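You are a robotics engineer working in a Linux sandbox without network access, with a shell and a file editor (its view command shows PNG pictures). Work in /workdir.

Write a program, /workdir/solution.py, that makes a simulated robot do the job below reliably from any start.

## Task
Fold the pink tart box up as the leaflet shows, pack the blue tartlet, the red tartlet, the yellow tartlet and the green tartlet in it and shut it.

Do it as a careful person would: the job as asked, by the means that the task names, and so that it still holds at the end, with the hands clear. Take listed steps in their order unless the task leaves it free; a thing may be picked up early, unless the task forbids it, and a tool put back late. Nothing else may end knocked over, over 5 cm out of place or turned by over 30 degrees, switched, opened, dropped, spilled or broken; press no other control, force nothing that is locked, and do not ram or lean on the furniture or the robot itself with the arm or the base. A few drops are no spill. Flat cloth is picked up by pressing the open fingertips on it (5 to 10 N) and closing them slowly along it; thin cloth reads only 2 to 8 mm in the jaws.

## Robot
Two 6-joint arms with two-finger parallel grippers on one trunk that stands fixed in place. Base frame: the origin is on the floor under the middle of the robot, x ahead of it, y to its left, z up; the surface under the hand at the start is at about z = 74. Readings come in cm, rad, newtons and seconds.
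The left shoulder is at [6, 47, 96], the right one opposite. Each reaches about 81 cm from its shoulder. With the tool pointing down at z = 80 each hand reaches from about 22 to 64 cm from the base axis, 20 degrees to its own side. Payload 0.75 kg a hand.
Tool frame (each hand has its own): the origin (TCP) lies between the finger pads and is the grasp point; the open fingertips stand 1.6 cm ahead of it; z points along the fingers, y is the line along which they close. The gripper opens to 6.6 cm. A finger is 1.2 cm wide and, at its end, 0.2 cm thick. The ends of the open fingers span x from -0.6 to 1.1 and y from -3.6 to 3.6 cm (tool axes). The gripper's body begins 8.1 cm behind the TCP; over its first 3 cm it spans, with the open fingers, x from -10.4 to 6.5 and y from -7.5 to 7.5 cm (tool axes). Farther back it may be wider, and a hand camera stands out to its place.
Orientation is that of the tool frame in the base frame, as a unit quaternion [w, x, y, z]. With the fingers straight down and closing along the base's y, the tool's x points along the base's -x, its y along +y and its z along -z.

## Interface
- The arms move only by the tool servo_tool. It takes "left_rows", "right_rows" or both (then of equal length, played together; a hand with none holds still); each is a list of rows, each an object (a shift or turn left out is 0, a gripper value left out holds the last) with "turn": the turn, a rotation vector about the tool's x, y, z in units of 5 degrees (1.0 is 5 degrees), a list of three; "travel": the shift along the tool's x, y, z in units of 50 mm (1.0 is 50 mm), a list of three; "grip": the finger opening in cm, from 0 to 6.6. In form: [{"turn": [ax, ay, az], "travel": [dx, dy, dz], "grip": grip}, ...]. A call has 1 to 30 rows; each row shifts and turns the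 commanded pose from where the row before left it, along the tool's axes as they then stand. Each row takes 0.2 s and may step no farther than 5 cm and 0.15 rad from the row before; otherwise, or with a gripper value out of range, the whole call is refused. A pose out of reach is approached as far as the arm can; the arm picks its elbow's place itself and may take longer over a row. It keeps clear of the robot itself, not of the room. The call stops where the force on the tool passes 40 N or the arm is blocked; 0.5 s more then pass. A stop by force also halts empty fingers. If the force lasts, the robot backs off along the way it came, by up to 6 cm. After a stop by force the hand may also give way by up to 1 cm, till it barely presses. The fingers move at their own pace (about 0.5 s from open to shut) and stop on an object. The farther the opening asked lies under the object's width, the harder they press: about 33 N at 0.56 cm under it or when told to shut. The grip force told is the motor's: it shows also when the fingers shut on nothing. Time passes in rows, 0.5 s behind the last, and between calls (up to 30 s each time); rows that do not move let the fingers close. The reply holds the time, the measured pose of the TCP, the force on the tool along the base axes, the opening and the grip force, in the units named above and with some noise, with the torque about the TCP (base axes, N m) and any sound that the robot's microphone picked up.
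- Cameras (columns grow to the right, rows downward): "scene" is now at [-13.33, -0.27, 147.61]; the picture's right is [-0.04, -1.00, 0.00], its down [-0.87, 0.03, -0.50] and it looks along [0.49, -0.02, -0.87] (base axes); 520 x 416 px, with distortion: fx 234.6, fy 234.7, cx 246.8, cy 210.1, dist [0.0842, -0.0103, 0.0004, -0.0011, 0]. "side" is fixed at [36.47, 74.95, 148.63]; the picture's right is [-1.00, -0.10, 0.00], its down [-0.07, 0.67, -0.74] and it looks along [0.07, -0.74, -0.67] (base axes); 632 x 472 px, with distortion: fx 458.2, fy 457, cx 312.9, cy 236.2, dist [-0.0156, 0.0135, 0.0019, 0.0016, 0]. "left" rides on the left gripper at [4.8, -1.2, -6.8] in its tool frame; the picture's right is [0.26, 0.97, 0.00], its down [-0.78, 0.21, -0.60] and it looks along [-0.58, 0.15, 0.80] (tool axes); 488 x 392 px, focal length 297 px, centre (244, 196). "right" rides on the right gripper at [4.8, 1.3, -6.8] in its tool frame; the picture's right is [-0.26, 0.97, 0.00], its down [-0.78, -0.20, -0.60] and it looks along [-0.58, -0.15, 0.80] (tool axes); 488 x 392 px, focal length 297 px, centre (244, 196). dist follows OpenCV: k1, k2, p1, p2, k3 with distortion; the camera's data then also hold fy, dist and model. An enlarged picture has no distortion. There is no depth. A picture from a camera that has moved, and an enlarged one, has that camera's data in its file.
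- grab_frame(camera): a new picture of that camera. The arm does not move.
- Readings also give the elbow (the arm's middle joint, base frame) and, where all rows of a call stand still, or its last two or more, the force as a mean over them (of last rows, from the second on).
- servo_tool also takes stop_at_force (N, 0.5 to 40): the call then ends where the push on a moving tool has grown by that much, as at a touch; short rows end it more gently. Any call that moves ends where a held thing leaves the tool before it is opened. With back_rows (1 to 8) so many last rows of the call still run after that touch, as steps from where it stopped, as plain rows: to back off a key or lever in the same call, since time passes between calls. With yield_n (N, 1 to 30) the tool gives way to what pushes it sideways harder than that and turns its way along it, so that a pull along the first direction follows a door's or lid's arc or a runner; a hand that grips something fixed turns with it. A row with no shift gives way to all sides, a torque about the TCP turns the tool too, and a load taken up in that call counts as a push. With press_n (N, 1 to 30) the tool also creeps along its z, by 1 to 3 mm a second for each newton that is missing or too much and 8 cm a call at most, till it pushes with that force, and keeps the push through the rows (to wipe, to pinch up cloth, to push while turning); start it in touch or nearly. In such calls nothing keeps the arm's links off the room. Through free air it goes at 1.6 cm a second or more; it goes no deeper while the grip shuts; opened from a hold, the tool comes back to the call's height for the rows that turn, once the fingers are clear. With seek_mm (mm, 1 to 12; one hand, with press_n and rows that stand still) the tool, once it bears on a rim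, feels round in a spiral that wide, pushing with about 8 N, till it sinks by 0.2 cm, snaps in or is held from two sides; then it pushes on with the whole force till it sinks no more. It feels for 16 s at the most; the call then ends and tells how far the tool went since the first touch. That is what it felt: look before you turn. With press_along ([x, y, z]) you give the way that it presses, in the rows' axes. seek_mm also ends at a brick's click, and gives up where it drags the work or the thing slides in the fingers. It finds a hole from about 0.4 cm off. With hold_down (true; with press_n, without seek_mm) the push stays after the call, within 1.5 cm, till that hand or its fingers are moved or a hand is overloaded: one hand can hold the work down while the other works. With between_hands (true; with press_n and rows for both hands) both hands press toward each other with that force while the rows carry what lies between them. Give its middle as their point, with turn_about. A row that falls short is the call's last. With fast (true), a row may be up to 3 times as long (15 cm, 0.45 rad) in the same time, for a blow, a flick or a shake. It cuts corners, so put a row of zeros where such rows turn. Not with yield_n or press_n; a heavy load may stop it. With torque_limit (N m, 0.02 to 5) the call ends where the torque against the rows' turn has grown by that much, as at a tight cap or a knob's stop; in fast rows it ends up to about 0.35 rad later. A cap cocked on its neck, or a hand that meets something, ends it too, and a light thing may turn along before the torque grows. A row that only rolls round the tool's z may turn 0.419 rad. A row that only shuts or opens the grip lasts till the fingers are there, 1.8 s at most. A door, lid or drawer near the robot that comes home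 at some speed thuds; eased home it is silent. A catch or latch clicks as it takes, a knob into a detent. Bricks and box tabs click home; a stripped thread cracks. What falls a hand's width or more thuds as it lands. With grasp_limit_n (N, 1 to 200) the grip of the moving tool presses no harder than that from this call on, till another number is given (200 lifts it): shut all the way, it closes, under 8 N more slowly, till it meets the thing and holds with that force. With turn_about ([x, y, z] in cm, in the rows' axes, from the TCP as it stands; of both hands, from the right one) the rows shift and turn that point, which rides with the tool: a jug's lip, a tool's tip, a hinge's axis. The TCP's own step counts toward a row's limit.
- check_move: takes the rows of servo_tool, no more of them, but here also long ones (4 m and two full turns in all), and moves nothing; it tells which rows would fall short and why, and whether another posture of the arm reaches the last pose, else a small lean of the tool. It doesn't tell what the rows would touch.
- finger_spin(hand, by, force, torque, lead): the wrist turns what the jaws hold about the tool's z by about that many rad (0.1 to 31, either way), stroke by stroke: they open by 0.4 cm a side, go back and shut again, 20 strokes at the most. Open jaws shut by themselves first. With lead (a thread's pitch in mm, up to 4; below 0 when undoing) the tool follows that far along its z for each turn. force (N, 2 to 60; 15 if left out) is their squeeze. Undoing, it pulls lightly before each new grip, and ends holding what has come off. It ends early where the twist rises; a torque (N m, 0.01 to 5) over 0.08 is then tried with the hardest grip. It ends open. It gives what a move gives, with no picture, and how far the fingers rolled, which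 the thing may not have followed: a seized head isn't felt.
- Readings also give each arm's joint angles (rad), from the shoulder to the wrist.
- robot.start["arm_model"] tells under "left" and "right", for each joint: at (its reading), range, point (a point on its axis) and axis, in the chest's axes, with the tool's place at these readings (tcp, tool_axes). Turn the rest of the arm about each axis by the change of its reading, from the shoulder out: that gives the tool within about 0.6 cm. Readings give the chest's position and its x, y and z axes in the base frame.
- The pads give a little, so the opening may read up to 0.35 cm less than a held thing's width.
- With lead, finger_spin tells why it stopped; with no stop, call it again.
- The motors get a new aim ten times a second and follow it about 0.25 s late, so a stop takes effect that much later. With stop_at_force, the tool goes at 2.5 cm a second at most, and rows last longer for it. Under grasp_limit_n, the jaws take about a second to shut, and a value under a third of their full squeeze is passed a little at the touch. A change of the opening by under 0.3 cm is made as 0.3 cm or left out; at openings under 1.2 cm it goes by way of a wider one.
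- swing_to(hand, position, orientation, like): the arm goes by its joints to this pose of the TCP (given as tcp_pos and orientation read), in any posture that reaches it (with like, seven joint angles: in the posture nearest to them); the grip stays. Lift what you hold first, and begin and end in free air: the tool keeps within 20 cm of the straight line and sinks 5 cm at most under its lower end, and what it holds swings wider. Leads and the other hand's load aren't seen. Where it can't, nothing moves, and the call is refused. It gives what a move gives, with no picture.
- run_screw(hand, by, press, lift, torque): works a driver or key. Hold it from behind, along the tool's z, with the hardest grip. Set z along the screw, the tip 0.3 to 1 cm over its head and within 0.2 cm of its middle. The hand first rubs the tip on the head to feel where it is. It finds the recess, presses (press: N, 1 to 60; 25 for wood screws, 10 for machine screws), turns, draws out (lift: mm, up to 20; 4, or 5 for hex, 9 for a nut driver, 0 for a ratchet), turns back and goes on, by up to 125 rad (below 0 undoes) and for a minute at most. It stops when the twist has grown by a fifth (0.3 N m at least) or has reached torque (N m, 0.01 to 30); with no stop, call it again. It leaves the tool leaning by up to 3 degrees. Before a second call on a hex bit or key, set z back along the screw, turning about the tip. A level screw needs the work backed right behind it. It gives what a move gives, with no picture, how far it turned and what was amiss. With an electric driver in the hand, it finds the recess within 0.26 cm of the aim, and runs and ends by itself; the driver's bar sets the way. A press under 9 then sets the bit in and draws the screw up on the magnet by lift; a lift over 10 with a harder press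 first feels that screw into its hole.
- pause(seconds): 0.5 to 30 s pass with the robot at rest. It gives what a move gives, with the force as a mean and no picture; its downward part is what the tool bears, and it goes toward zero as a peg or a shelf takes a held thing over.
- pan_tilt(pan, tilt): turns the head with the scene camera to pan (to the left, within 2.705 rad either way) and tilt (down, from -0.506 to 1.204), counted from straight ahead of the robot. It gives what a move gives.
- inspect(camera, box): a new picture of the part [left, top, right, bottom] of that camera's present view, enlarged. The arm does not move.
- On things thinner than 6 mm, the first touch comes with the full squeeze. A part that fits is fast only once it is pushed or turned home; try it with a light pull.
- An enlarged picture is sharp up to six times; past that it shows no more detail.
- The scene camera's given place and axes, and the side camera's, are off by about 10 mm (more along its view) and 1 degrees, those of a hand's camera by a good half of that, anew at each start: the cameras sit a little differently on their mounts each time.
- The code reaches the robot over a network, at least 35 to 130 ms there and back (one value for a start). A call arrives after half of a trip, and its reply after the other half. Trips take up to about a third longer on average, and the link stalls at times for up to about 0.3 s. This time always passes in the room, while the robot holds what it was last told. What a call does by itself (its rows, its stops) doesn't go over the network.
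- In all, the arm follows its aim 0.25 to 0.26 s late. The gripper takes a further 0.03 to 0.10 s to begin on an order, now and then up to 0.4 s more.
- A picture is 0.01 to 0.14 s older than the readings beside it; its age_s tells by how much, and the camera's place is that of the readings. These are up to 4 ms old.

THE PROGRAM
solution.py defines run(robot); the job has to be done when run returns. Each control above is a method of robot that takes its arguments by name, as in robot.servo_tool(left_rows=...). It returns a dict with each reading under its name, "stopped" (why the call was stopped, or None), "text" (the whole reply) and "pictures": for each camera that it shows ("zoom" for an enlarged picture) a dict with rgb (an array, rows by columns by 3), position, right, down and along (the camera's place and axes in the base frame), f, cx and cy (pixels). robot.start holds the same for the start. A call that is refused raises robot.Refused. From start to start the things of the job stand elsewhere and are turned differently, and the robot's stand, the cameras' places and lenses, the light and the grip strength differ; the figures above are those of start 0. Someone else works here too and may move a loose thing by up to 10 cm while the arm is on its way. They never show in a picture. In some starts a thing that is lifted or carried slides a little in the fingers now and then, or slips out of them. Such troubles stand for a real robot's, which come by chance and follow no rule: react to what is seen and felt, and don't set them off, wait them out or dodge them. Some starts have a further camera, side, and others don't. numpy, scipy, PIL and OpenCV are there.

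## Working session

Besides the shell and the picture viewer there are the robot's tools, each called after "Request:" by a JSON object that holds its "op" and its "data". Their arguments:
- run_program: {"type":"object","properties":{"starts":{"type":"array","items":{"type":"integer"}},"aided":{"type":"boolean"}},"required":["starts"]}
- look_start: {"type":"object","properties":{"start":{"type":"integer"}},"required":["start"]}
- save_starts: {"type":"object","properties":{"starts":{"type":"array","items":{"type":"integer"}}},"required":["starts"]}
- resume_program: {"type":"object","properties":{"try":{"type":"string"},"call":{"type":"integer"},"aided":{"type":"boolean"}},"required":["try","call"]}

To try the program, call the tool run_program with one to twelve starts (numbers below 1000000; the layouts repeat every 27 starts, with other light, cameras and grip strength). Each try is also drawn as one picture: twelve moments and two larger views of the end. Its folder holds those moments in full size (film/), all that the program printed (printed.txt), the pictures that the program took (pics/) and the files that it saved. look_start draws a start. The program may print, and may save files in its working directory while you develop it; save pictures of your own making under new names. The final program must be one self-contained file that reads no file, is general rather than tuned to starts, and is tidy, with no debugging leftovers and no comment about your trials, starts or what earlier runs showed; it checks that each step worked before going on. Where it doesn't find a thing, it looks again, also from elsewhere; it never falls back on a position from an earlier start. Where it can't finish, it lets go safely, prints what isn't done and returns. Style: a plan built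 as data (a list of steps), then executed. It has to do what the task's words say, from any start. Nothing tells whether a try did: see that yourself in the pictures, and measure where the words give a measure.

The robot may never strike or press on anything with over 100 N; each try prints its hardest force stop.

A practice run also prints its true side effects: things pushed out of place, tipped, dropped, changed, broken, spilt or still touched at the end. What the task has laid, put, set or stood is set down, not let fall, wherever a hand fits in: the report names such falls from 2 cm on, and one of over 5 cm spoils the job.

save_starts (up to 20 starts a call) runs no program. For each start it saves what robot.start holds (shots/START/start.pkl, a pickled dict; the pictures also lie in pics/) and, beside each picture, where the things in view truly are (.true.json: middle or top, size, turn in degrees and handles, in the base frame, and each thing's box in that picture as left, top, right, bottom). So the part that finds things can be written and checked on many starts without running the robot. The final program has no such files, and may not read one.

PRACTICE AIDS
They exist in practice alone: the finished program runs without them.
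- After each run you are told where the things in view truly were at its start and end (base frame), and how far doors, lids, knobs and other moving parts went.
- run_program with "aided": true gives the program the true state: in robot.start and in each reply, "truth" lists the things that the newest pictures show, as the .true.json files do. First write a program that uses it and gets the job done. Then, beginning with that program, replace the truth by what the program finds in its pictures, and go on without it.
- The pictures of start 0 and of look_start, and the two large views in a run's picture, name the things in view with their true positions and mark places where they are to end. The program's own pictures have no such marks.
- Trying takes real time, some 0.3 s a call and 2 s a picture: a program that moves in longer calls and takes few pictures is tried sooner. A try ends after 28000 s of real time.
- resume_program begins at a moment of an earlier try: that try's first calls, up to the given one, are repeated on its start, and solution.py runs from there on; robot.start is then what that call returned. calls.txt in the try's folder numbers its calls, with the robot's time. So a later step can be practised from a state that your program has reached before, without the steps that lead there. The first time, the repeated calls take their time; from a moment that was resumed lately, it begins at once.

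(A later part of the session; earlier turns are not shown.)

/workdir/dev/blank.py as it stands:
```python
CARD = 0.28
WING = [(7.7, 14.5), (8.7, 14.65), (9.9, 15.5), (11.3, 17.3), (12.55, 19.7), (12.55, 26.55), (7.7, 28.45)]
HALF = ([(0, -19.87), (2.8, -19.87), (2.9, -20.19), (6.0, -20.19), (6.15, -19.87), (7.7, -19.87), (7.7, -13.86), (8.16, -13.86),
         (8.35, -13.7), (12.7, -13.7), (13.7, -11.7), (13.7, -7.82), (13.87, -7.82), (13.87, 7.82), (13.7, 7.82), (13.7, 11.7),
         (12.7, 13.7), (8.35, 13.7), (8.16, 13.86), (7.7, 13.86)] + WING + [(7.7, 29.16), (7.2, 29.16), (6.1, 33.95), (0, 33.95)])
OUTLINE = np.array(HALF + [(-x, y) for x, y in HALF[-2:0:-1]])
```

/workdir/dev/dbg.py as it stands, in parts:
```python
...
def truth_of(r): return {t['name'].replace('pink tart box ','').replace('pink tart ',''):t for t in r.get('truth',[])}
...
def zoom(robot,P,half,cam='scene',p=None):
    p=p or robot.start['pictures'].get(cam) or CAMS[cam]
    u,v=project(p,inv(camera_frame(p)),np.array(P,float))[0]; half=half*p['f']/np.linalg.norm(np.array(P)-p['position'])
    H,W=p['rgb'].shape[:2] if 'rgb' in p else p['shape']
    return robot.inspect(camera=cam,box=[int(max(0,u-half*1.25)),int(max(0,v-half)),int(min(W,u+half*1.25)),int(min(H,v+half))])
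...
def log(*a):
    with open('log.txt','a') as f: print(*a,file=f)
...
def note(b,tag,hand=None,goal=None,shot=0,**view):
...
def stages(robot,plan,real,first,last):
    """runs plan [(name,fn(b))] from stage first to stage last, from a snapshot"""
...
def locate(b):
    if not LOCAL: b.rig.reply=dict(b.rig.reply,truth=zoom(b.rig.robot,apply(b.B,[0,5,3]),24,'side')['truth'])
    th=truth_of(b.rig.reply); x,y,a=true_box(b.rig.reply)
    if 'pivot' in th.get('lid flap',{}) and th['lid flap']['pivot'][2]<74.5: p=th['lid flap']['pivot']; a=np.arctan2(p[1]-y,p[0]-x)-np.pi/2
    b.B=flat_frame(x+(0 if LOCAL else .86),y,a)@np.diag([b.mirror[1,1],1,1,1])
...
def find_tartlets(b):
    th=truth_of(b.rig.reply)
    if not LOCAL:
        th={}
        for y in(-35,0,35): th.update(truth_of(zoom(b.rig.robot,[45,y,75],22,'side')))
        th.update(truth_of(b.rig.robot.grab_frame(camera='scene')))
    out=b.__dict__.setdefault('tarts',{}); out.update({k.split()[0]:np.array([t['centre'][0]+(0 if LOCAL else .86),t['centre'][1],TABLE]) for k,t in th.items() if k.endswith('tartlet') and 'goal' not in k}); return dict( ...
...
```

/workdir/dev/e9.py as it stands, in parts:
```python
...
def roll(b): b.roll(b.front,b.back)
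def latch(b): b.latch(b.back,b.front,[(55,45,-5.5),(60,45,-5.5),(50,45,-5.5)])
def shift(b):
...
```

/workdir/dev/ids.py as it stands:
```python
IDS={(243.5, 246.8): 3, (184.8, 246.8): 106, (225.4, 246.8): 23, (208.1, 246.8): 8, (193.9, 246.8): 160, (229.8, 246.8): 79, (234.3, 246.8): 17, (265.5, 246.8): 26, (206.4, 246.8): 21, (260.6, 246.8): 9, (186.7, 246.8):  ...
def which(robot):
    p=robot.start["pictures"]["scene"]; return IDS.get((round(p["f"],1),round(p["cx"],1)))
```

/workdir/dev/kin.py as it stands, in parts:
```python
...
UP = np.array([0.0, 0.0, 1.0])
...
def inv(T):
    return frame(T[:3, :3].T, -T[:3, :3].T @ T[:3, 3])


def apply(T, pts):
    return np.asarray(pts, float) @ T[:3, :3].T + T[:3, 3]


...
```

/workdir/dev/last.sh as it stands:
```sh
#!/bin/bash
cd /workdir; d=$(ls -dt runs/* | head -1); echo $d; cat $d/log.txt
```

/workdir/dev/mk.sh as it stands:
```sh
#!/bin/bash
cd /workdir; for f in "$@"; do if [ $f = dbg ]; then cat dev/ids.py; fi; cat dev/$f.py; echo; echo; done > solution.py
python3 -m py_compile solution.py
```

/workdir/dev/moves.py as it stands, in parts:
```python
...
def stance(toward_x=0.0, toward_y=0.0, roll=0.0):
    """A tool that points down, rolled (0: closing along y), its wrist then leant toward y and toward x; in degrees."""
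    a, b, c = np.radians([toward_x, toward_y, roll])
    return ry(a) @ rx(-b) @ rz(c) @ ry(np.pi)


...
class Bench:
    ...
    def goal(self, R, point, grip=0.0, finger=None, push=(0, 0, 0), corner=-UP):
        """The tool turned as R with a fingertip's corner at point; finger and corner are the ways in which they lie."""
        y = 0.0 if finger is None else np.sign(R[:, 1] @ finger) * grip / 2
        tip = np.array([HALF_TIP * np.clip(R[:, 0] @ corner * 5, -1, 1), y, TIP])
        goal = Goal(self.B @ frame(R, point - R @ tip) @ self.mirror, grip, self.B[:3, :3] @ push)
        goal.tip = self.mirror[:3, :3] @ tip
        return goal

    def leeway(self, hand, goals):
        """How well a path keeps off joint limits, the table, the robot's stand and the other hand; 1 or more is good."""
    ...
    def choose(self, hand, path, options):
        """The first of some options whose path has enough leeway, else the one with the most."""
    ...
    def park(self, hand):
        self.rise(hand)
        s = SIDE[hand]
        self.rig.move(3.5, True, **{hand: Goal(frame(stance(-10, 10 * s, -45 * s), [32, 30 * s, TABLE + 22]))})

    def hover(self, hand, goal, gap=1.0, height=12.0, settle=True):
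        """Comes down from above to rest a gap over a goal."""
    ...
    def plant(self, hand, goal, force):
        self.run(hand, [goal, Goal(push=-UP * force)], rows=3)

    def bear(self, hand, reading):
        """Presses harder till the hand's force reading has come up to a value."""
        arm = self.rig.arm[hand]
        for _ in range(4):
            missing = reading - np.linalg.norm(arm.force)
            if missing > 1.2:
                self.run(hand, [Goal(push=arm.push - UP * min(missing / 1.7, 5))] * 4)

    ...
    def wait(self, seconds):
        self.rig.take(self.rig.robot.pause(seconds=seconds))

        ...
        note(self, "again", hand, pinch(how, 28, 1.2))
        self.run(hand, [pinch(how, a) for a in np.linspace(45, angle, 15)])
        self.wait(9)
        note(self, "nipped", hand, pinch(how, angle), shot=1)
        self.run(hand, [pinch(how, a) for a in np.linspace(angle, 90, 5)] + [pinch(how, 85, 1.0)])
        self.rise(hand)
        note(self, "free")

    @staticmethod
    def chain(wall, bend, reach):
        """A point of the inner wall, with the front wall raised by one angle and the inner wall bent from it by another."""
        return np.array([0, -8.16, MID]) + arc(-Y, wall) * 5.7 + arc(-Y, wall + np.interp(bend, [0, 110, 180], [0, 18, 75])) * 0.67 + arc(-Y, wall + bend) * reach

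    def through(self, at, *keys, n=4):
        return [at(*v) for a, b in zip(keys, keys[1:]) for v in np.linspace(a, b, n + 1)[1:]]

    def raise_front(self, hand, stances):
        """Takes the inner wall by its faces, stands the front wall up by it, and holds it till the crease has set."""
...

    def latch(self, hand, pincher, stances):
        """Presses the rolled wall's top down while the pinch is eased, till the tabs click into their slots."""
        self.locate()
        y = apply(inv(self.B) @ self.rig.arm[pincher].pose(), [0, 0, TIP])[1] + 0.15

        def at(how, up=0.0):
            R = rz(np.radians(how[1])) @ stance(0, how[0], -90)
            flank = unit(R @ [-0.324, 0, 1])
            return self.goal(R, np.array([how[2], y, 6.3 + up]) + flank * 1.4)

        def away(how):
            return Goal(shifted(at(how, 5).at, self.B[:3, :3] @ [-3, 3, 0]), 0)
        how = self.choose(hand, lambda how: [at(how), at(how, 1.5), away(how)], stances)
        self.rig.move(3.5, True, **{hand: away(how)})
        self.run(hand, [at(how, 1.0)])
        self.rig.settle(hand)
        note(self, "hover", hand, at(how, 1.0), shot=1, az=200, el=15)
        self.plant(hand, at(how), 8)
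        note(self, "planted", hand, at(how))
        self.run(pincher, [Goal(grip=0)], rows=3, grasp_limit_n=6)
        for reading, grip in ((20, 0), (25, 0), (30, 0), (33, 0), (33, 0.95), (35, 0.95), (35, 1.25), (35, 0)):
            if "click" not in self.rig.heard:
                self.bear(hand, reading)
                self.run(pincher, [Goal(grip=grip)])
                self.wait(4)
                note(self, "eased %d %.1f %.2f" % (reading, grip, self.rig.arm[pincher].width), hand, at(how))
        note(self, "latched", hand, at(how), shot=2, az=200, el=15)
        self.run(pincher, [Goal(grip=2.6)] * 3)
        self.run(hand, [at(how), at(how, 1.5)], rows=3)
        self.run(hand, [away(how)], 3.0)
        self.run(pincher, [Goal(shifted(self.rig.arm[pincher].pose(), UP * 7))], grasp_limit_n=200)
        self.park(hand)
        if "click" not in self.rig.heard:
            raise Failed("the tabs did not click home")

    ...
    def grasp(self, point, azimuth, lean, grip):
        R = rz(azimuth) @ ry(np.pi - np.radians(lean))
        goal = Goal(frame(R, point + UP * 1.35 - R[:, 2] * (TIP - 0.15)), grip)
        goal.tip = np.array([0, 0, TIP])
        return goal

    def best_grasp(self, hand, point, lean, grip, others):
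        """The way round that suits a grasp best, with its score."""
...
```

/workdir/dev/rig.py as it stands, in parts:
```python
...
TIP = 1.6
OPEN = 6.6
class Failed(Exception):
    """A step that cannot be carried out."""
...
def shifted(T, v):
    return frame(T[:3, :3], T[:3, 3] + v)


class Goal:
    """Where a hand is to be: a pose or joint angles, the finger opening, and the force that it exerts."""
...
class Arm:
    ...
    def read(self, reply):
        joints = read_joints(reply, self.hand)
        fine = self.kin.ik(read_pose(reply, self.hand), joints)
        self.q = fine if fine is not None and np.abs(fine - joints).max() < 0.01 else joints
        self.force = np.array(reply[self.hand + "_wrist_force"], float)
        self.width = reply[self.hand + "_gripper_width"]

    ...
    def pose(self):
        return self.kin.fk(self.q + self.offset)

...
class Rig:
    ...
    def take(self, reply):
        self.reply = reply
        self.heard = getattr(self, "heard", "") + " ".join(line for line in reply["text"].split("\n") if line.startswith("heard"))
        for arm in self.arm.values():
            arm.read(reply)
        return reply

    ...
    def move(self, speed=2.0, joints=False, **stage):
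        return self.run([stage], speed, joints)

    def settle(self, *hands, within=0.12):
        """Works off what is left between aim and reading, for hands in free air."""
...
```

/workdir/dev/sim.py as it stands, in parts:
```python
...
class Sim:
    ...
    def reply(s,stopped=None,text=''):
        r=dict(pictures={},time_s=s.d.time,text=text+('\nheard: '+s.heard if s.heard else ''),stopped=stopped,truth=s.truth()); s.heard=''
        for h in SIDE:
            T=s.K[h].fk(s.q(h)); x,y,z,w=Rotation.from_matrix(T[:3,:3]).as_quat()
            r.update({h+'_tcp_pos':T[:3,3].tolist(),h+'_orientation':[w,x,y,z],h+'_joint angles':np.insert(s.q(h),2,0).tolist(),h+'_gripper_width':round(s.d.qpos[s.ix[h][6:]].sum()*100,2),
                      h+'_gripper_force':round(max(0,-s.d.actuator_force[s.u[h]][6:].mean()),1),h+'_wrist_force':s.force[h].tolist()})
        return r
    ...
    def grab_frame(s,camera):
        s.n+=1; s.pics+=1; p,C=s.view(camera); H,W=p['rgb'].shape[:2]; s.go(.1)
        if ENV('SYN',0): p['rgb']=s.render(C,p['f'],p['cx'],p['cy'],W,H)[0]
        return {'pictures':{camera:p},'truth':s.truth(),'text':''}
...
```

View /workdir/pics/t.png

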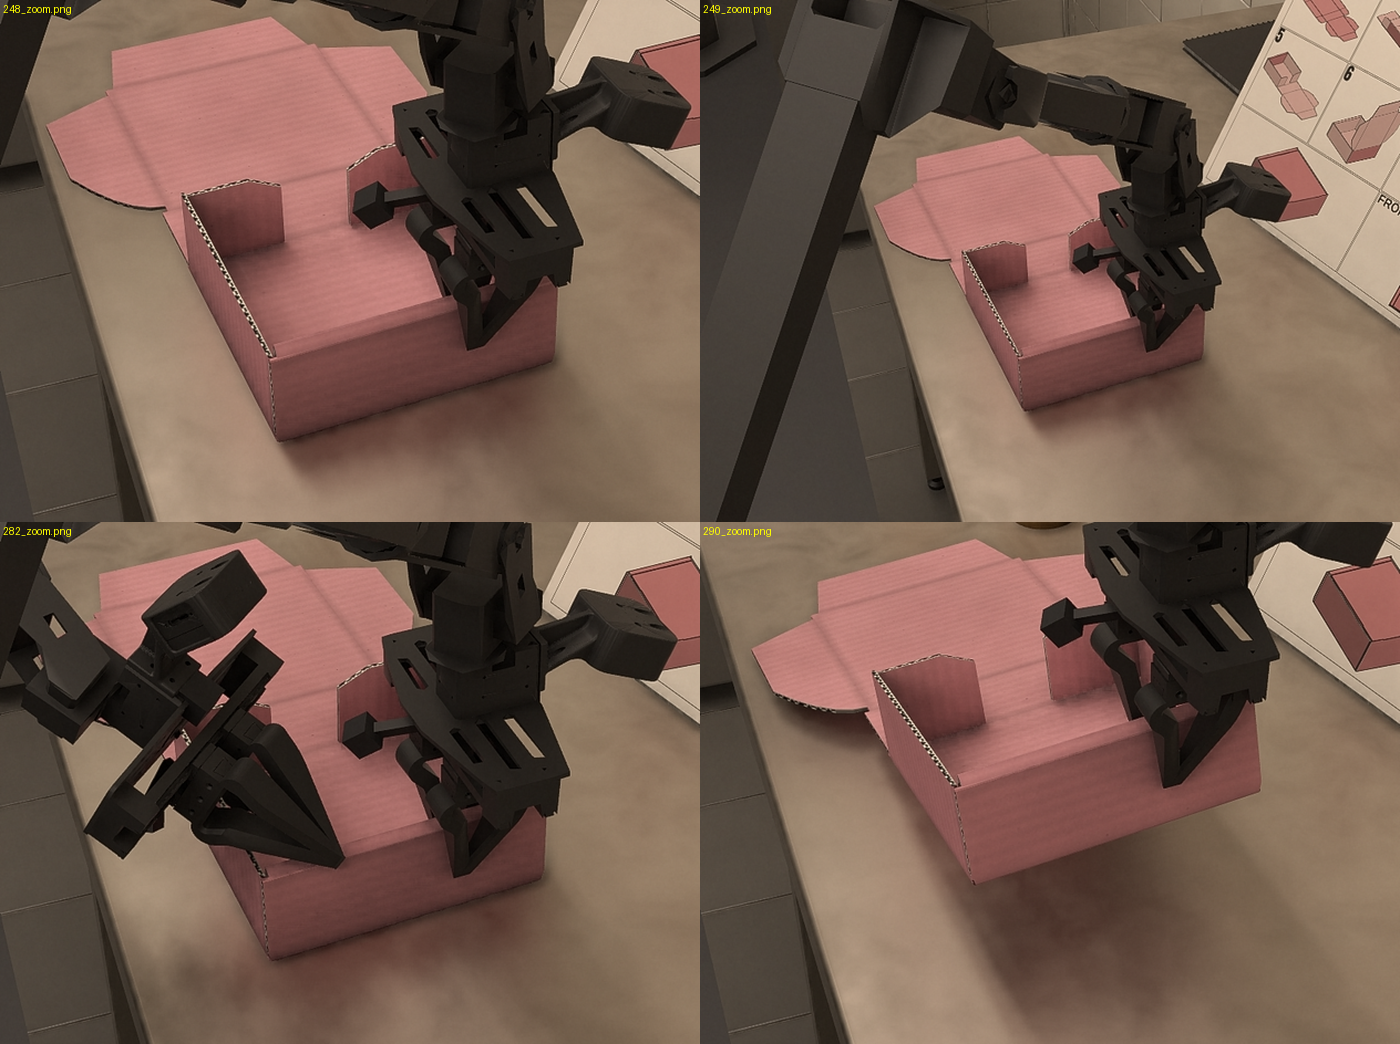

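```bash
cd /workdir; ls runs/038_start25 runs/039_start25; cat runs/038_start25/log.txt; echo; tail -8 runs/039_start25/log.txt; echo; cat runs/040_start25/log.txt; cat dev/e10.py; ls runs/038_start25/*.py 2>/dev/null
```

```text
runs/038_start25:
calls.txt
film
film.png
log.txt
pics
printed.txt
solution.py
state_231.pkl

runs/039_start25:
calls.txt
film
film.png
log.txt
pics
printed.txt
solution.py
state_202.pkl
(np.float64(-0.56), (-40, 20, -90), array([ 3.1,  1.1, 11.3, 19.4, -0.6,  3. ,  7.1]))
(np.float64(-0.65), (-40, 20, 0), array([ 3.1,  1.2, 11.2,  8.9, -0.7,  3.5,  7.7]))
(np.float64(-0.65), (-40, 20, 45), array([ 3. ,  1.2, 11.2,  3.5, -0.7,  3.1,  7.3]))
(np.float64(-0.69), (-40, 40, 0), array([ 1. ,  2.1,  7.8,  4.5, -0.7,  2.9,  5.8]))
(np.float64(-0.7), (-40, 30, 0), array([ 1.9,  1.7, 10.2,  7.5, -0.7,  3.3,  5.6]))
#215 hover at -5.9,-7.6,7.35 e 0.1,0.1,1.0 g0.00/24 | bw=-2 box=39.9,-5.5,4 t3 
#217 press 6 at -5.9,-7.7,6.45 e 0.1,-0.0,0.1 g0.00/23 | bw=2 box=40.5,-5.5,4 t10 
#219 press 12 at -5.9,-7.7,6.44 e 0.1,0.0,0.1 g0.00/23 | box=40.5,-5.5,4 t11 
#221 press 18 at -5.9,-7.7,6.44 e 0.1,0.0,0.1 g0.00/23 | iw=119 
#223 press 24 at -5.9,-7.6,6.43 e 0.1,0.1,0.1 g0.00/23 | bw=3 
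#225 grip 0.6 at -5.9,-7.5,6.27 e 0.1,0.2,-0.1 g0.00/24 | iw=103 wt=78 box=40.5,-5.4,4 t12 
   #226 servo_tool ['heard: click, click']
#227 grip 0.9 at -5.9,-7.4,6.21 e 0.1,0.3,-0.1 g0.00/23 | iw=96 wt=84 box=40.5,-5.4,5 t12 
#229 grip 1.3 at -5.0,-6.9,5.81 e 1.0,0.8,-0.5 g0.00/23 | bw=0 iw=86 wt=94 box=40.5,-5.2,4 
#230 end at -5.0,-6.9,5.81 e 1.0,0.8,-0.5 g0.00/23 |  
#231 == test  |  
snapshot 231

#202 == roll  |  
snapshot 202
#203 choose (-35, 30, 0) [ 1.8  1.6 11.3  8.8  0.7  1.9  8.1]  | iw=128 wt=45 box=38.8,-6.0,4 
#208 hover at -4.5,-7.4,7.22 e 0.1,0.2,-0.1 g0.00/24 | fw=90 iw=121 lbe=89 wt=59 
#209 press at -4.4,-7.4,6.47 e 0.2,0.3,0.2 g0.00/23 | iw=120 wt=60 
   #210 servo_tool ['stopped in row 2 (left hand): the force on the tool passed its limit at 40 N (the readings are from after the stop); the commanded pose is now the measured one']
FAILED latch the right hand was stopped
#211 latch  | iw=119 

#203 choose (-35, 30, 0) [ 1.8  1.6 11.3  8.8  0.7  1.9  8.1]  | iw=128 wt=45 box=38.8,-6.0,4 
#208 hover at -4.6,-7.5,7.28 e 0.0,0.2,-0.0 g0.00/23 P0 F5,-12,-4 | fw=90 iw=120 lbe=89 wt=59 
#209 planted at -4.4,-7.4,6.47 e 0.2,0.2,0.2 g0.00/24 P8 F-2,4,15 |  
#216 eased 20 0.0 0.90 at -4.8,-6.2,3.63 e -0.2,1.4,-2.7 g0.00/23 P18 F1,-3,16 | iw=108 ls=89 wt=72 box=38.7,-6.0,4 
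#220 eased 25 0.0 0.90 at -4.8,-6.2,3.61 e -0.2,1.5,-2.7 g0.00/23 P24 F3,-9,26 | iw=109 ls=88 wt=71 box=38.7,-5.9,4 
#224 eased 30 0.0 0.90 at -4.8,-6.0,3.59 e -0.2,1.6,-2.7 g0.00/23 P28 F1,-5,29 | box=38.7,-5.8,4 
#228 eased 33 0.0 0.90 at -4.8,-5.9,3.58 e -0.2,1.7,-2.7 g0.00/24 P30 F3,-11,34 | iw=110 wt=70 
#230 eased 33 0.9 0.96 at -4.8,-5.9,3.58 e -0.2,1.7,-2.7 g0.00/23 P30 F1,-9,32 | iw=117 rs=88 wt=62 
#234 eased 35 0.9 0.96 at -4.8,-5.8,3.55 e -0.2,1.9,-2.8 g0.00/23 P33 F2,-9,37 | box=38.7,-5.7,4 
#236 eased 35 1.2 1.28 at -4.8,-5.7,3.54 e -0.2,1.9,-2.8 g0.00/23 P33 F1,-6,37 | iw=115 wt=60 box=38.7,-5.7,3 
#238 eased 35 0.0 0.83 at -4.8,-5.7,3.51 e -0.2,1.9,-2.8 g0.00/23 P33 F-0,-6,38 | iw=119 box=38.7,-5.7,4 
#239 latched at -4.8,-5.7,3.51 e -0.2,1.9,-2.8 g0.00/23 P33 F-0,-6,38 |  
FAILED latch the tabs did not click home
#246 latch  | bw=1 fw=88 iw=103 ls=90 wt=52 box=39.0,-7.1,3 t11 
import itertools
def test(b):
    b.locate(); log(b.B[:3,3])
    def at(how,up=0.0):
        R=rz(np.radians(how[1]))@stance(0,how[0],-90)
        return b.goal(R,np.array([how[2],-7.7,6.3+up])+unit(R@[-0.324,0,1])*1.4)
    for l in(40,45,50,55,60,70):
      for t in(-15,0,15,30,45):
        s=b.leeway(b.back,[at((l,t,-5.5)),at((l,t,-5.5),1.5)]); log(l,t,round(s,1),b.why if s>-9 else '')
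PLAN=[('roll',None),('test',test)]
def run(robot): stages(robot,PLAN,'','test','test')
runs/038_start25/solution.py
```

```bash
cd /workdir; tail -25 runs/038_start25/solution.py | cut -c1-260
```

```text
    th=truth_of(b.rig.reply); x,y,a=true_box(b.rig.reply)
    if 'pivot' in th.get('lid flap',{}) and th['lid flap']['pivot'][2]<74.5: p=th['lid flap']['pivot']; a=np.arctan2(p[1]-y,p[0]-x)-np.pi/2
    b.B=flat_frame(x+(0 if LOCAL else .86),y,a)@np.diag([b.mirror[1,1],1,1,1])
Bench.locate=locate


import itertools
def test(b):
    b.locate(); p=[-6.0,-7.7,6.35]
    opts=list(itertools.product((-10,-20,-30,-40),(10,20,30,40),(0,90,-90,180,45,-45,135,-135)))
    path=lambda how:[b.goal(stance(*how),np.array(p)+UP*z) for z in(0,3)]
    sc=sorted(((round(b.leeway(b.back,path(o)),2),o,b.why) for o in opts),key=lambda t:-t[0])
    for s in sc[:5]: log(s)
    how=sc[0][1]; g=path(how)[0]
    b.run(b.front,[Goal(push=-UP*3)],rows=3)
    T=g.at@frame(p=[0,0,-9]); b.rig.move(3.5,True,**{b.back:Goal(shifted(T,UP*2),0)}); b.run(b.back,[Goal(shifted(g.at,UP*1))]); b.rig.settle(b.back)
    note(b,'hover',b.back,g,shot=2)
    for f in(6,12,18,24):
        b.run(b.back,[g,Goal(push=-UP*f)] if f==6 else [Goal(push=-UP*f)],rows=3); b.wait(2); note(b,'press %d'%f,b.back,g)
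    for w in(0.62,0.9,1.3):
        b.run(b.front,[Goal(grip=w)],rows=4); b.wait(2); note(b,'grip %.1f'%w,b.back,g)
    note(b,'end',b.back,g,shot=2)
def run(robot): stages(robot,[('test',test)],'037_start25/state_207.pkl','test','test')
```

```bash
cd /workdir; cat > dev/e10.py <<'E'
import itertools
def test(b):
    b.locate(); log(b.B[:3,3])
    for r in(-90,90):
     for tx in(-20,-30,-40):
      for ty in(5,15,25):
        out=[]
        for x in(-4.5,-6):
            s=b.leeway(b.back,[b.goal(stance(tx,ty,r),[x,-7.2,z]) for z in(6,8)]); out.append(b.why[[0,1,4]] if s>-9 else '')
        log(r,tx,ty,*out)
PLAN=[('roll',None),('test',test)]
def run(robot): stages(robot,PLAN,'','test','test')
E
dev/mk.sh kin blank rig calib moves dbg e10; BOX="(39.5,-4,0)" K=0.005 FROM=test TO=test python3 dev/sim.py 25
```

```text
[39.5 -4.3 74. ]
-90 -20 5  
-90 -20 15 [ 3.4  0.9 -0.2] [3.3 1.  0.7]
-90 -20 25 [ 2.1  1.5 -0.2] [2.  1.6 0.8]
-90 -30 5 [4.4 0.3 0.5] [4.3 0.5 1.5]
-90 -30 15 [3.  1.2 0.5] [3.  1.3 1.5]
-90 -30 25 [1.7 1.8 0.4] [1.7 1.8 1.4]
-90 -40 5 [4.1 0.7 0.9] [4.1 0.8 1.9]
-90 -40 15 [2.8 1.4 0.9] [2.8 1.5 1.8]
-90 -40 25 [1.7 1.9 0.8] [1.7 2.  1.8]
90 -20 5  
90 -20 15 [ 3.4  0.9 -0.2] [3.3 1.  0.7]
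90 -20 25 [ 2.1  1.5 -0.2] [2.  1.6 0.8]
90 -30 5 [4.4 0.3 0.5] [4.3 0.5 1.5]
90 -30 15 [3.  1.2 0.5] 
90 -30 25  
90 -40 5  
90 -40 15  
90 -40 25 [1.7 1.9 0.8] [1.7 2.  1.8]
#135 == test  |  | 
== sim 25 time 328 calls 0 pics 0 real 0
```

```bash
cd /workdir; python3 - <<'E'
s=open('dev/moves.py').read()
a=s.index('    def latch('); b=s.index('    @staticmethod\n    def cover')
s=s[:a]+'''    def latch(self, hand, pincher, stances):
        """Presses the rolled wall's top down while the pinch is eased, till the tabs click into their slots."""
        self.locate()
        y = apply(inv(self.B) @ self.rig.arm[pincher].pose(), [0, 0, TIP])[1] + 0.45

        def at(how, up=0.0):
            return self.goal(stance(*how), [-5.5, y, 6.1 + up])

        def away(how):
            return Goal(shifted(at(how, 5).at, self.B[:3, :3] @ [-3, 3, 0]), 0)
        how = self.choose(hand, lambda how: [at(how), at(how, 1.5), away(how)], stances)
        self.rig.move(3.5, True, **{hand: away(how)})
        self.run(hand, [at(how, 1.0)])
        self.rig.settle(hand)
        note(self, "hover", hand, at(how, 1.0), shot=1, az=200, el=15)
        self.plant(hand, at(how), 8)
        note(self, "planted", hand, at(how))
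        self.run(pincher, [Goal(grip=0)], rows=3, grasp_limit_n=6)
        for reading, grip in ((20, 0), (25, 0), (30, 0), (33, 0), (33, 0.95), (35, 0.95), (35, 1.25), (35, 0)):
            if "click" not in self.rig.heard:
                self.bear(hand, reading)
                self.run(pincher, [Goal(grip=grip)])
                self.wait(4)
                note(self, "eased %d %.1f %.2f" % (reading, grip, self.rig.arm[pincher].width), hand, at(how))
        note(self, "latched", hand, at(how), shot=2, az=200, el=15)
        self.run(pincher, [Goal(grip=2.6 if "click" in self.rig.heard else OPEN)] * 3)
        self.run(hand, [at(how), at(how, 1.5)], rows=3)
        self.run(hand, [away(how)], 3.0)
        self.run(pincher, [Goal(shifted(self.rig.arm[pincher].pose(), UP * 7))], grasp_limit_n=200)
        self.park(hand)
        if "click" not in self.rig.heard:
            raise Failed("the tabs did not click home")

'''+s[b:]
open('dev/moves.py','w').write(s)
E
sed -i 's/\[(55,45,-5.5),(60,45,-5.5),(50,45,-5.5)\]/[(-30,15,-90),(-30,20,-90),(-35,20,-90)]/' dev/e9.py; dev/mk.sh kin blank rig calib moves dbg e9
```

```text
(no output)
```

Request:
{"op": "resume_program", "data": {"try": "039_start25", "call": 202, "aided": true}}

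```text
start 25: the program ran to its end; ended at 675 s after 143 calls; force stops 0; side effects: tart blue was dropped, not set down; blue tartlet was let fall 7 cm into its place; picture: runs/042_start25/film.png
truly, at the start (base frame, cm): pink tart box middle [37.1, -6.0, 74.1], turned 5.0 degrees; blue tartlet middle [40.7, 36.2, 75.4], turned -72.0 degrees; pink tart box inside top [37.1, -5.8, 74.3], turned 5.0 degrees; red tartlet middle [49.4, 30.6, 75.4], turned 43.0 degrees; yellow tartlet middle [31.8, -40.3, 75.4], turned 9.0 degrees; green tartlet middle [42.1, -41.3, 75.4], turned -137.0 degrees; pink tart box back wall middle [36.1, 5.0, 74.1], turned to -0.0 degrees (shut 90.0, open 0.0); pink tart box lid middle [35.2, 15.5, 74.1], turned to 0.0 degrees (shut 90.0, open 0.0); pink tart box left back ear middle [25.2, 3.8, 74.1], turned to 0.0 degrees (shut 90.0, open 0.0); pink tart box right back ear middle [47.1, 5.7, 74.1], turned to 0.0 degrees (shut 90.0, open 0.0); pink tart box left lid wing middle [25.3, 15.0, 74.1], turned to 0.0 degrees (shut 90.0, open 0.0); pink tart box right lid wing middle [45.1, 16.7, 74.1], turned to 0.0 degrees (shut 90.0, open 0.0); pink tart box left side middle [26.1, -6.9, 74.1], turned to -0.0 degrees (shut 90.0, open 0.0); pink tart box left front ear middle [27.1, -17.6, 74.1], turned to -0.0 degrees (shut 90.0, open 0.0); pink tart box front wall middle [38.0, -17.0, 74.1], turned to -0.0 degrees (shut 90.0, open 0.0); pink tart box wall top middle [38.3, -20.1, 74.1], turned to -0.0 degrees (shut 90.0, open 0.0)
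truly, at the end (base frame, cm): pink tart box middle [37.9, -3.6, 74.2], turned 2.0 degrees; blue tartlet middle [55.4, 42.1, 75.4], turned -131.0 degrees; pink tart box inside top [37.9, -3.4, 74.3], turned 2.0 degrees; red tartlet middle [49.4, 30.6, 75.4], turned 43.0 degrees; yellow tartlet middle [31.8, -40.3, 75.4], turned 9.0 degrees; green tartlet middle [42.1, -41.3, 75.4], turned -137.0 degrees; pink tart box lid flap middle [36.9, 25.7, 76.5], turned to 87.5 degrees (shut 90.0, open 0.0); pink tart box right lid wing middle [44.6, 18.5, 76.3], turned to 96.1 degrees (shut 90.0, open 0.0); pink tart box lid middle [37.2, 17.9, 74.1], turned to 0.0 degrees (shut 90.0, open 0.0); pink tart box left lid wing middle [29.5, 18.0, 76.4], turned to 91.7 degrees (shut 90.0, open 0.0); pink tart box wall top middle [38.2, -11.4, 79.9], turned to 83.6 degrees (shut 90.0, open 0.0); pink tart box front wall middle [38.2, -11.7, 77.0], turned to 89.5 degrees (shut 90.0, open 0.0); pink tart box inner wall middle [38.2, -11.0, 77.1], turned to 95.7 degrees (shut 90.0, open 0.0); pink tart box back wall middle [37.6, 7.5, 74.2], turned to -0.0 degrees (shut 90.0, open 0.0); pink tart box left side middle [29.8, -3.8, 77.0], turned to 90.1 degrees (shut 90.0, open 0.0); pink tart box right back ear middle [42.9, 4.4, 77.0], turned to 89.9 degrees (shut 90.0, open 0.0)
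truly, parts that move: pink tart box back wall turns from 90 (shut) to 0 (open) degrees: -0 at the start, -0.2 to 0.1 on the way, -0 at the end; pink tart box lid turns from 90 (shut) to 0 (open) degrees: 0 at the start, 0 to 0.2 on the way, 0 at the end; pink tart box left back ear turns from 90 (shut) to 0 (open) degrees: 0 at the start, 0 to 89.5 on the way, 89.1 at the end; pink tart box right back ear turns from 90 (shut) to 0 (open) degrees: 0 at the start, 0 to 90.2 on the way, 89.9 at the end; pink tart box left lid wing turns from 90 (shut) to 0 (open) degrees: 0 at the start, 0 to 154.5 on the way, 91.7 at the end; pink tart box right lid wing turns from 90 (shut) to 0 (open) degrees: 0 at the start, 0 to 161.5 on the way, 96.1 at the end; pink tart box left side turns from 90 (shut) to 0 (open) degrees: -0 at the start, -0 to 90.3 on the way, 90.1 at the end; pink tart box left front ear turns from 90 (shut) to 0 (open) degrees: -0 at the start, -0 to -0 on the way, -0 at the end
```

```bash
cd /workdir; dev/last.sh
```

```text
runs/042_start25
#203 choose (-35, 20, -90) [ 3.1  1.1 11.7 19.5  1.2  3.3  2.6]  | iw=128 wt=45 box=38.8,-6.0,4 
#206 hover at -5.5,-7.4,7.05 e 0.0,-0.1,-0.0 g0.00/24 P0 F-5,13,2 | fw=90 iw=121 lbe=89 wt=59 
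#207 planted at -5.3,-7.2,6.07 e 0.2,0.1,-0.0 g0.00/23 P8 F1,-6,14 | iw=120 
#212 eased 20 0.0 0.90 at -5.3,-7.1,6.00 e 0.2,0.2,-0.1 g0.00/24 P11 F-2,7,18 | iw=114 wt=66 
   #214 servo_tool ['heard: click, click']
#216 eased 25 0.0 0.90 at -5.3,-7.0,5.85 e 0.2,0.3,-0.3 g0.00/24 P16 F2,-8,25 | iw=99 wt=81 
#217 latched at -5.3,-7.0,5.85 e 0.2,0.3,-0.3 g0.00/24 P16 F2,-8,25 |  
#224 == latch  | iw=95 wt=84 box=38.7,-6.0,4 
snapshot 224
#235 == shift  | box=38.6,-1.8,4 
snapshot 235
#237 choose (-30, -20, 45) [ 2.2  1.3 12.8 15.8  7.6  1.3  8.2]  | box=38.4,-2.3,4 
#244 == hold3  |  
snapshot 244
#245 choose (0, 25, 90) [ 0.7  2.7  1.1  9.8  3.2  1.6 21.9]  |  
#251 planted at 7.9,23.4,0.08 e 0.5,-0.1,-0.2 g5.70/0 P11 F-4,1,12 |  
#252 pinched at 7.8,23.5,0.07 e 0.3,0.0,-0.2 g4.83/5 P11 F12,-4,1 | rlw=4 
#254 pried at 7.8,24.4,0.20 e 0.4,0.9,-0.1 g3.01/0 P11 F6,-2,1 | rlw=5 box=38.6,-2.3,5 
#263 planted at 7.7,23.2,0.07 e 0.2,-0.3,-0.2 g5.70/0 P11 F-1,1,12 | rlw=4 box=38.4,-2.4,4 
#264 pinched at 7.7,23.5,0.08 e 0.2,-0.0,-0.2 g4.83/3 P11 F12,-5,0 | rlw=8 box=38.5,-2.3,5 
#266 pried at 7.5,24.1,0.30 e 0.1,0.6,0.0 g4.54/4 P11 F11,-4,1 | rlw=35 box=38.9,-2.1,6 
#270 up at 8.1,23.2,4.07 e -0.2,-0.3,0.5 g5.47/2 P3 F10,-0,-1 | rlw=83 box=38.9,-2.1,7 
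#272 insist 0.11 3.0 at 4.0,23.1,1.53 e -0.4,-0.4,0.2 g5.44/1 P3 F2,-2,6 | rlw=157 
#274 insist -0.16 3.7 at 3.8,23.2,1.30 e -0.5,-0.3,-0.0 g5.47/0 P4 F0,-1,4 | rlw=161 
#276 insist -0.19 2.7 at 3.8,23.2,1.27 e -0.5,-0.3,-0.0 g5.44/0 P3 F1,-1,4 |  
#278 insist -0.17 1.5 at 3.9,23.2,1.27 e -0.4,-0.3,-0.0 g5.44/0 P1 F2,-2,4 |  
#279 set at 3.9,23.3,1.26 e -0.4,-0.2,-0.1 g5.44/0 P0 F-2,0,3 |  
#281 free  | rlw=96 
#282 choose (0, 25, 90) [0.7 3.8 6.4 9.4 0.5 1.6 0.6]  |  
#288 planted at -7.0,23.2,0.16 e 0.4,-0.3,-0.1 g5.70/0 P11 F-0,-2,7 |  
#289 pinched at -8.1,23.1,0.08 e -0.7,-0.4,-0.2 g4.38/4 P11 F-9,-2,8 | iw=96 llw=3 box=38.9,-2.1,6 
#291 pried at -8.0,23.1,0.30 e -0.5,-0.4,0.0 g4.32/7 P11 F-14,4,17 | llw=35 
#295 up at -7.0,23.1,4.36 e 1.3,-0.4,0.8 g5.50/2 P3 F-4,-1,-5 | llw=84 box=38.6,-2.8,2 
#297 insist 0.01 3.0 at -3.5,23.2,1.58 e 0.8,-0.3,0.3 g5.47/0 P3 F-4,2,6 | llw=153 
#298 insist -0.02 3.0 at -3.5,23.2,1.55 e 0.8,-0.3,0.2 g5.47/0 P3 F-3,2,6 | llw=154 
#299 insist -0.04 3.0 at -3.5,23.2,1.53 e 0.9,-0.3,0.2 g5.47/0 P3 F-4,2,5 |  
#300 insist -0.09 3.0 at -3.5,23.1,1.49 e 0.9,-0.4,0.2 g5.47/1 P3 F-3,2,4 |  
#301 set at -3.5,23.2,1.48 e 0.9,-0.3,0.2 g5.47/0 P2 F-4,2,4 |  
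#303 free  | llw=92 
#304 == wings  |  
snapshot 304
#305 choose (10, 0, 0) [ 3.3  2.3 13.7 14.3  1.7  1.9 28.2]  |  
#311 planted at 3.0,28.9,0.12 e -0.0,0.0,-0.2 g5.47/0 P11 F4,-1,22 |  
#312 pinched at 3.0,29.2,0.08 e -0.0,0.3,-0.2 g4.74/7 P11 F-7,4,15 | lf=4 
#314 pried at 2.9,29.2,0.16 e -0.1,0.3,-0.1 g4.64/4 P11 F-14,9,20 | lf=36 
#318 up at 3.1,29.2,3.95 e 0.1,-0.6,0.5 g5.41/2 P3 F-6,5,-1 | lf=88 box=38.3,-3.0,1 
#320 insist -0.26 3.0 at 2.9,25.7,1.98 e -0.1,-0.5,-0.0 g5.41/0 P3 F-6,4,4 | lf=150 
#322 insist -0.23 1.2 at 3.0,25.8,1.96 e 0.0,-0.4,-0.1 g5.41/0 P1 F-4,1,3 |  
#324 insist -0.15 -0.5 at 3.2,26.0,1.95 e 0.2,-0.2,-0.1 g5.38/0 P0 F-1,1,2 | lf=148 
#326 insist -0.04 -1.5 at 3.3,26.2,1.98 e 0.3,-0.0,-0.0 g5.38/0 P1 F-2,0,2 | lf=146 
#326 set at 3.3,26.2,1.98 e 0.3,-0.0,-0.0 g5.38/0 P1 F-2,0,2 |  
#328 free  | lf=88 
#329 == flap  |  
snapshot 329
#338 pack blue 1.0 0.9 lean -26 -16 59  | box=37.9,-3.6,2 
#343 taken at 4.2,39.7,1.14 e 0.1,-0.1,-0.1 g5.25/3 P0 F-4,0,4 |  
   #344 servo_tool ['stopped in row 6 (left hand): the held thing left the tool; the commanded pose is now the measured one']
FAILED pack the left hand was stopped
#345 pack  |  
```

```bash
cd /workdir
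tail -8 runs/042_start25/calls.txt | cut -c1-300; ls runs/042_start25/pics/*.png | tail -8; ls runs/042_start25/film
```

```text
338 662.9 s grab_frame
339 665.6 s servo_tool
340 666.9 s servo_tool
341 668.3 s servo_tool
342 669.1 s servo_tool
343 671.9 s servo_tool
344 674.6 s servo_tool
345 674.7 s inspect
runs/042_start25/pics/357_zoom.png
runs/042_start25/pics/383_zoom.png
runs/042_start25/pics/388_zoom.png
runs/042_start25/pics/389_zoom.png
runs/042_start25/pics/390_zoom.png
runs/042_start25/pics/391_zoom.png
runs/042_start25/pics/392_scene.png
runs/042_start25/pics/399_zoom.png
00_417s.png
01_443s.png
02_469s.png
03_494s.png
04_521s.png
05_549s.png
06_549s.png
07_581s.png
08_612s.png
09_645s.png
10_663s.png
11_675s.png
```

View /workdir/runs/042_start25/film.png

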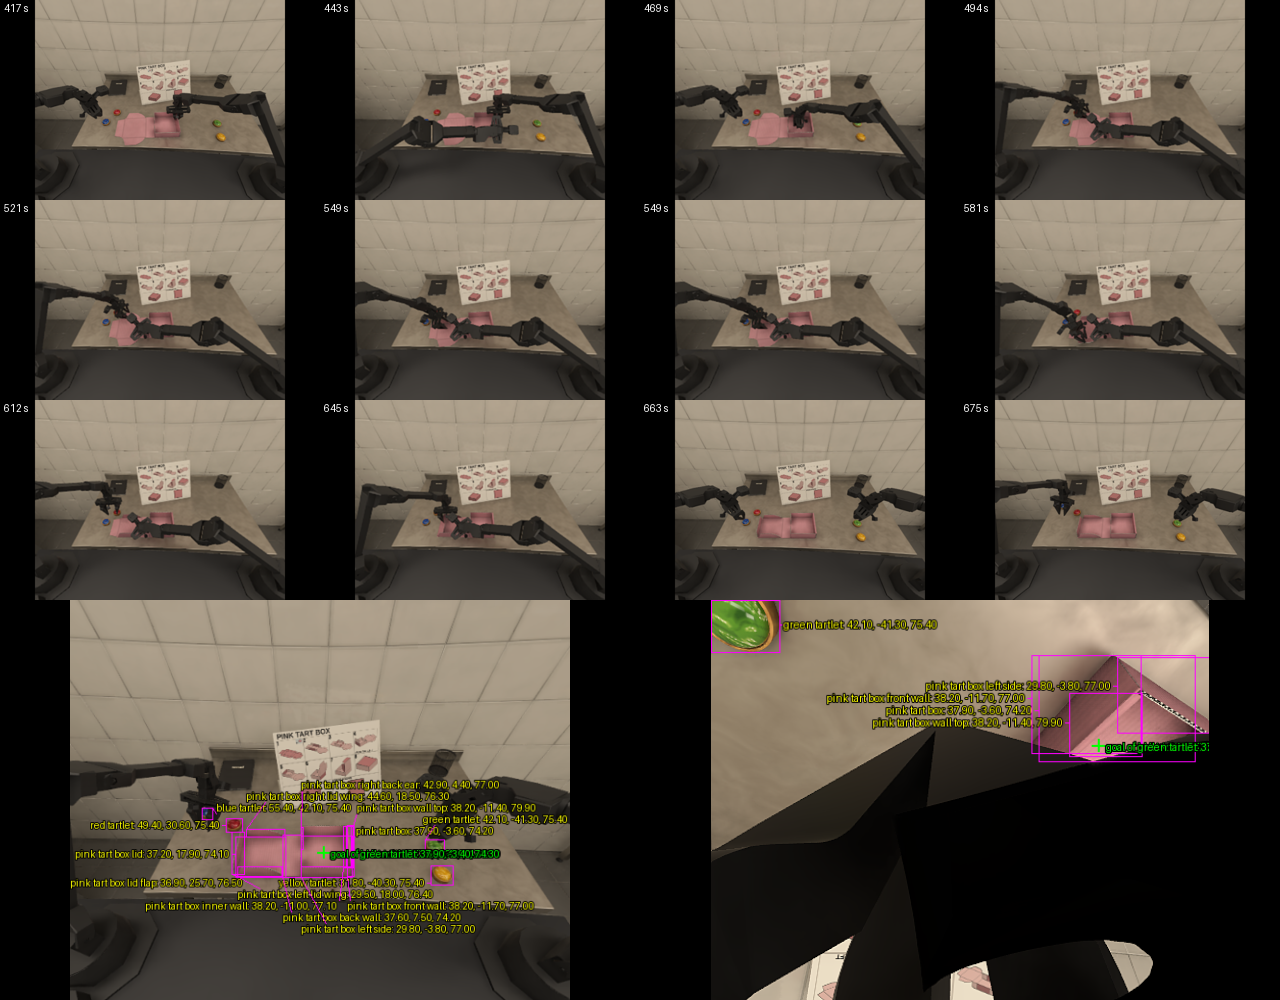

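```bash
cd /workdir; cat > dev/e10.py <<'E'
def test(b):
    b.park(b.back); b.park(b.front); b.locate(); P=b.find_tartlets(); robot=b.rig.robot
    for c,hand,lean,lim,dz in(('yellow','right',-26,4,0),('green','right',0,5,0),('red','left',18,5,-.4),('blue','left',-26,4,0)):
        a,pick=b.best_grasp(hand,P[c],lean,OPEN,[p for k,p in P.items() if k!=c]); take=b.grasp(P[c]+UP*dz,pick,lean,OPEN); arm=b.rig.arm[hand]
        b.hover(hand,take,4.0); b.run(hand,[take],1.0); b.rig.settle(hand)
        b.run(hand,[Goal(grip=0.0)],rows=8,grasp_limit_n=lim)
        for h in(0,1.5,4,8,0):
            ok=b.rig.run([{hand:Goal(shifted(take.at,UP*h))}],1.5); b.wait(1.5)
            t=truth_of(zoom(robot,P[c]+UP*(h+2),6,'side')).get(c+' tartlet',{}); log(c,h,ok,'%.2f/%.1f'%(arm.width,b.rig.reply[hand+'_gripper_force']),t.get('centre'),t.get('tilt'),apply(arm.pose(),[0,0,TIP]))
            if h==4: robot.grab_frame(camera=hand)
        b.run(hand,[Goal(grip=OPEN)]*3); b.park(hand)
PLAN=[('test',test)]
def run(robot): stages(robot,PLAN,'042_start25/state_329.pkl','test','test')
E
dev/mk.sh kin blank rig calib moves dbg e10
```

```text
(no output)
```

Request:
{"op": "resume_program", "data": {"try": "042_start25", "call": 329, "aided": true}}

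```text
start 25: the program ran to its end; ended at 803 s after 121 calls; force stops 0; side effects: tart yellow broken; picture: runs/043_start25/film.png
truly, at the start (base frame, cm): pink tart box middle [37.1, -6.0, 74.1], turned 5.0 degrees; blue tartlet middle [40.7, 36.2, 75.4], turned -72.0 degrees; pink tart box inside top [37.1, -5.8, 74.3], turned 5.0 degrees; red tartlet middle [49.4, 30.6, 75.4], turned 43.0 degrees; yellow tartlet middle [31.8, -40.3, 75.4], turned 9.0 degrees; green tartlet middle [42.1, -41.3, 75.4], turned -137.0 degrees; pink tart box back wall middle [36.1, 5.0, 74.1], turned to -0.0 degrees (shut 90.0, open 0.0); pink tart box lid middle [35.2, 15.5, 74.1], turned to 0.0 degrees (shut 90.0, open 0.0); pink tart box left back ear middle [25.2, 3.8, 74.1], turned to 0.0 degrees (shut 90.0, open 0.0); pink tart box right back ear middle [47.1, 5.7, 74.1], turned to 0.0 degrees (shut 90.0, open 0.0); pink tart box left lid wing middle [25.3, 15.0, 74.1], turned to 0.0 degrees (shut 90.0, open 0.0); pink tart box right lid wing middle [45.1, 16.7, 74.1], turned to 0.0 degrees (shut 90.0, open 0.0); pink tart box left side middle [26.1, -6.9, 74.1], turned to -0.0 degrees (shut 90.0, open 0.0); pink tart box left front ear middle [27.1, -17.6, 74.1], turned to -0.0 degrees (shut 90.0, open 0.0); pink tart box front wall middle [38.0, -17.0, 74.1], turned to -0.0 degrees (shut 90.0, open 0.0); pink tart box wall top middle [38.3, -20.1, 74.1], turned to -0.0 degrees (shut 90.0, open 0.0)
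truly, at the end (base frame, cm): pink tart box middle [37.9, -3.6, 74.1], turned 2.0 degrees; blue tartlet middle [40.9, 36.1, 75.4], turned -72.0 degrees; pink tart box inside top [37.9, -3.4, 74.3], turned 2.0 degrees; red tartlet middle [49.6, 30.6, 75.4], turned 43.0 degrees; yellow tartlet middle [31.1, -37.4, 75.2], turned 5.0 degrees; green tartlet middle [42.7, -44.1, 75.3], turned -137.0 degrees; pink tart box lid flap middle [36.9, 25.7, 76.5], turned to 87.5 degrees (shut 90.0, open 0.0); pink tart box left lid wing middle [29.5, 18.0, 76.4], turned to 91.7 degrees (shut 90.0, open 0.0); pink tart box wall top middle [38.2, -11.4, 79.9], turned to 83.6 degrees (shut 90.0, open 0.0); pink tart box lid middle [37.2, 17.9, 74.1], turned to -0.0 degrees (shut 90.0, open 0.0); pink tart box right lid wing middle [44.6, 18.5, 76.3], turned to 96.1 degrees (shut 90.0, open 0.0); pink tart box front wall middle [38.2, -11.8, 77.0], turned to 89.5 degrees (shut 90.0, open 0.0); pink tart box inner wall middle [38.2, -11.0, 77.1], turned to 95.7 degrees (shut 90.0, open 0.0); pink tart box back wall middle [37.5, 7.4, 74.1], turned to 0.0 degrees (shut 90.0, open 0.0); pink tart box left back ear middle [32.4, 4.1, 77.0], turned to 89.1 degrees (shut 90.0, open 0.0); pink tart box left side middle [29.8, -3.8, 77.0], turned to 90.1 degrees (shut 90.0, open 0.0)
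truly, parts that move: pink tart box back wall turns from 90 (shut) to 0 (open) degrees: -0 at the start, -0.2 to 0.1 on the way, 0 at the end; pink tart box lid turns from 90 (shut) to 0 (open) degrees: 0 at the start, 0 to 0.2 on the way, -0 at the end; pink tart box left back ear turns from 90 (shut) to 0 (open) degrees: 0 at the start, 0 to 89.5 on the way, 89.1 at the end; pink tart box right back ear turns from 90 (shut) to 0 (open) degrees: 0 at the start, 0 to 90.2 on the way, 89.9 at the end; pink tart box left lid wing turns from 90 (shut) to 0 (open) degrees: 0 at the start, 0 to 154.5 on the way, 91.7 at the end; pink tart box right lid wing turns from 90 (shut) to 0 (open) degrees: 0 at the start, 0 to 161.5 on the way, 96.1 at the end; pink tart box left side turns from 90 (shut) to 0 (open) degrees: -0 at the start, -0 to 90.3 on the way, 90.1 at the end; pink tart box left front ear turns from 90 (shut) to 0 (open) degrees: -0 at the start, -0 to -0 on the way, -0 at the end
```

```bash
cd /workdir; dev/last.sh; ls runs/043*/pics/*.png | xargs -n1 basename | tr '\n' ' '
```

```text
runs/043_start25
yellow 0 True 5.12/4.6 [31.7, -40.1, 75.5] 0 [ 32.87 -40.19  75.42]
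   #351 servo_tool ['stopped in row 1 (right hand): the held thing left the tool; the commanded pose is now the measured one']
yellow 1.5 False 0.00/6.2 [31.7, -40.1, 75.4] 0 [ 32.73 -40.23  76.84]
yellow 4 True 0.00/6.3 [31.7, -40.1, 75.4] 0 [ 32.78 -40.42  79.15]
yellow 8 True 0.00/6.0 [31.7, -40.1, 75.4] 0 [ 32.47 -40.59  83.03]
yellow 0 True 0.00/7.0 [31.7, -40.1, 75.1] 0 [ 32.62 -40.55  76.04]
green 0 True 3.52/5.1 [42.3, -41.2, 75.4] 0 [ 43.55 -41.4   75.94]
   #380 servo_tool ['stopped in row 1 (right hand): the held thing left the tool; the commanded pose is now the measured one']
green 1.5 False 0.00/0.1 [42.3, -41.2, 75.4] 0 [ 43.32 -41.45  76.92]
green 4 True 0.00/0.1 [42.3, -41.2, 75.4] 0 [ 43.17 -41.21  79.39]
green 8 True 0.00/0.0 [42.3, -41.2, 75.4] 0 [ 43.13 -41.26  83.35]
green 0 True 0.00/0.0 [42.5, -41.2, 75.2] 0 [ 43.43 -41.2   76.17]
red 0 True 5.15/4.8 [49.4, 30.7, 75.5] 0 [50.1  30.56 74.9 ]
red 1.5 True 5.15/4.7 [49.3, 30.7, 76.8] 0 [50.09 30.56 76.16]
red 4 True 5.15/4.9 [49.6, 30.6, 79.5] 0 [50.36 30.43 78.91]
red 8 True 5.15/5.2 [49.7, 30.6, 83.5] 0 [50.47 30.48 82.96]
red 0 True 5.15/5.1 [49.6, 30.6, 75.4] 0 [50.33 30.47 74.87]
blue 0 True 5.22/3.5 [40.7, 36.2, 75.5] 0 [41.62 36.21 75.32]
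blue 1.5 True 5.22/3.2 [40.5, 36.3, 76.9] 1 [41.4  36.3  76.72]
blue 4 True 5.22/3.4 [41.0, 36.1, 79.6] 0 [41.86 36.14 79.43]
blue 8 True 5.22/3.7 [40.9, 36.1, 83.5] 0 [41.75 36.17 83.42]
blue 0 True 5.22/4.1 [40.9, 36.1, 75.4] 0 [41.75 36.08 75.31]
#450 == test  | box=37.9,-3.6,2 
snapshot 450
384_zoom.png 389_zoom.png 390_zoom.png 391_zoom.png 392_zoom.png 393_scene.png 405_zoom.png 408_zoom.png 411_zoom.png 412_right.png 415_zoom.png 418_zoom.png 435_zoom.png 438_zoom.png 441_zoom.png 442_right.png 445_zoom.png 448_zoom.png 463_zoom.png 466_zoom.png 469_zoom.png 470_left.png 473_zoom.png 476_zoom.png 491_zoom.png 494_zoom.png 497_zoom.png 498_left.png 501_zoom.png 504_zoom.png 508_zoom.png 
```

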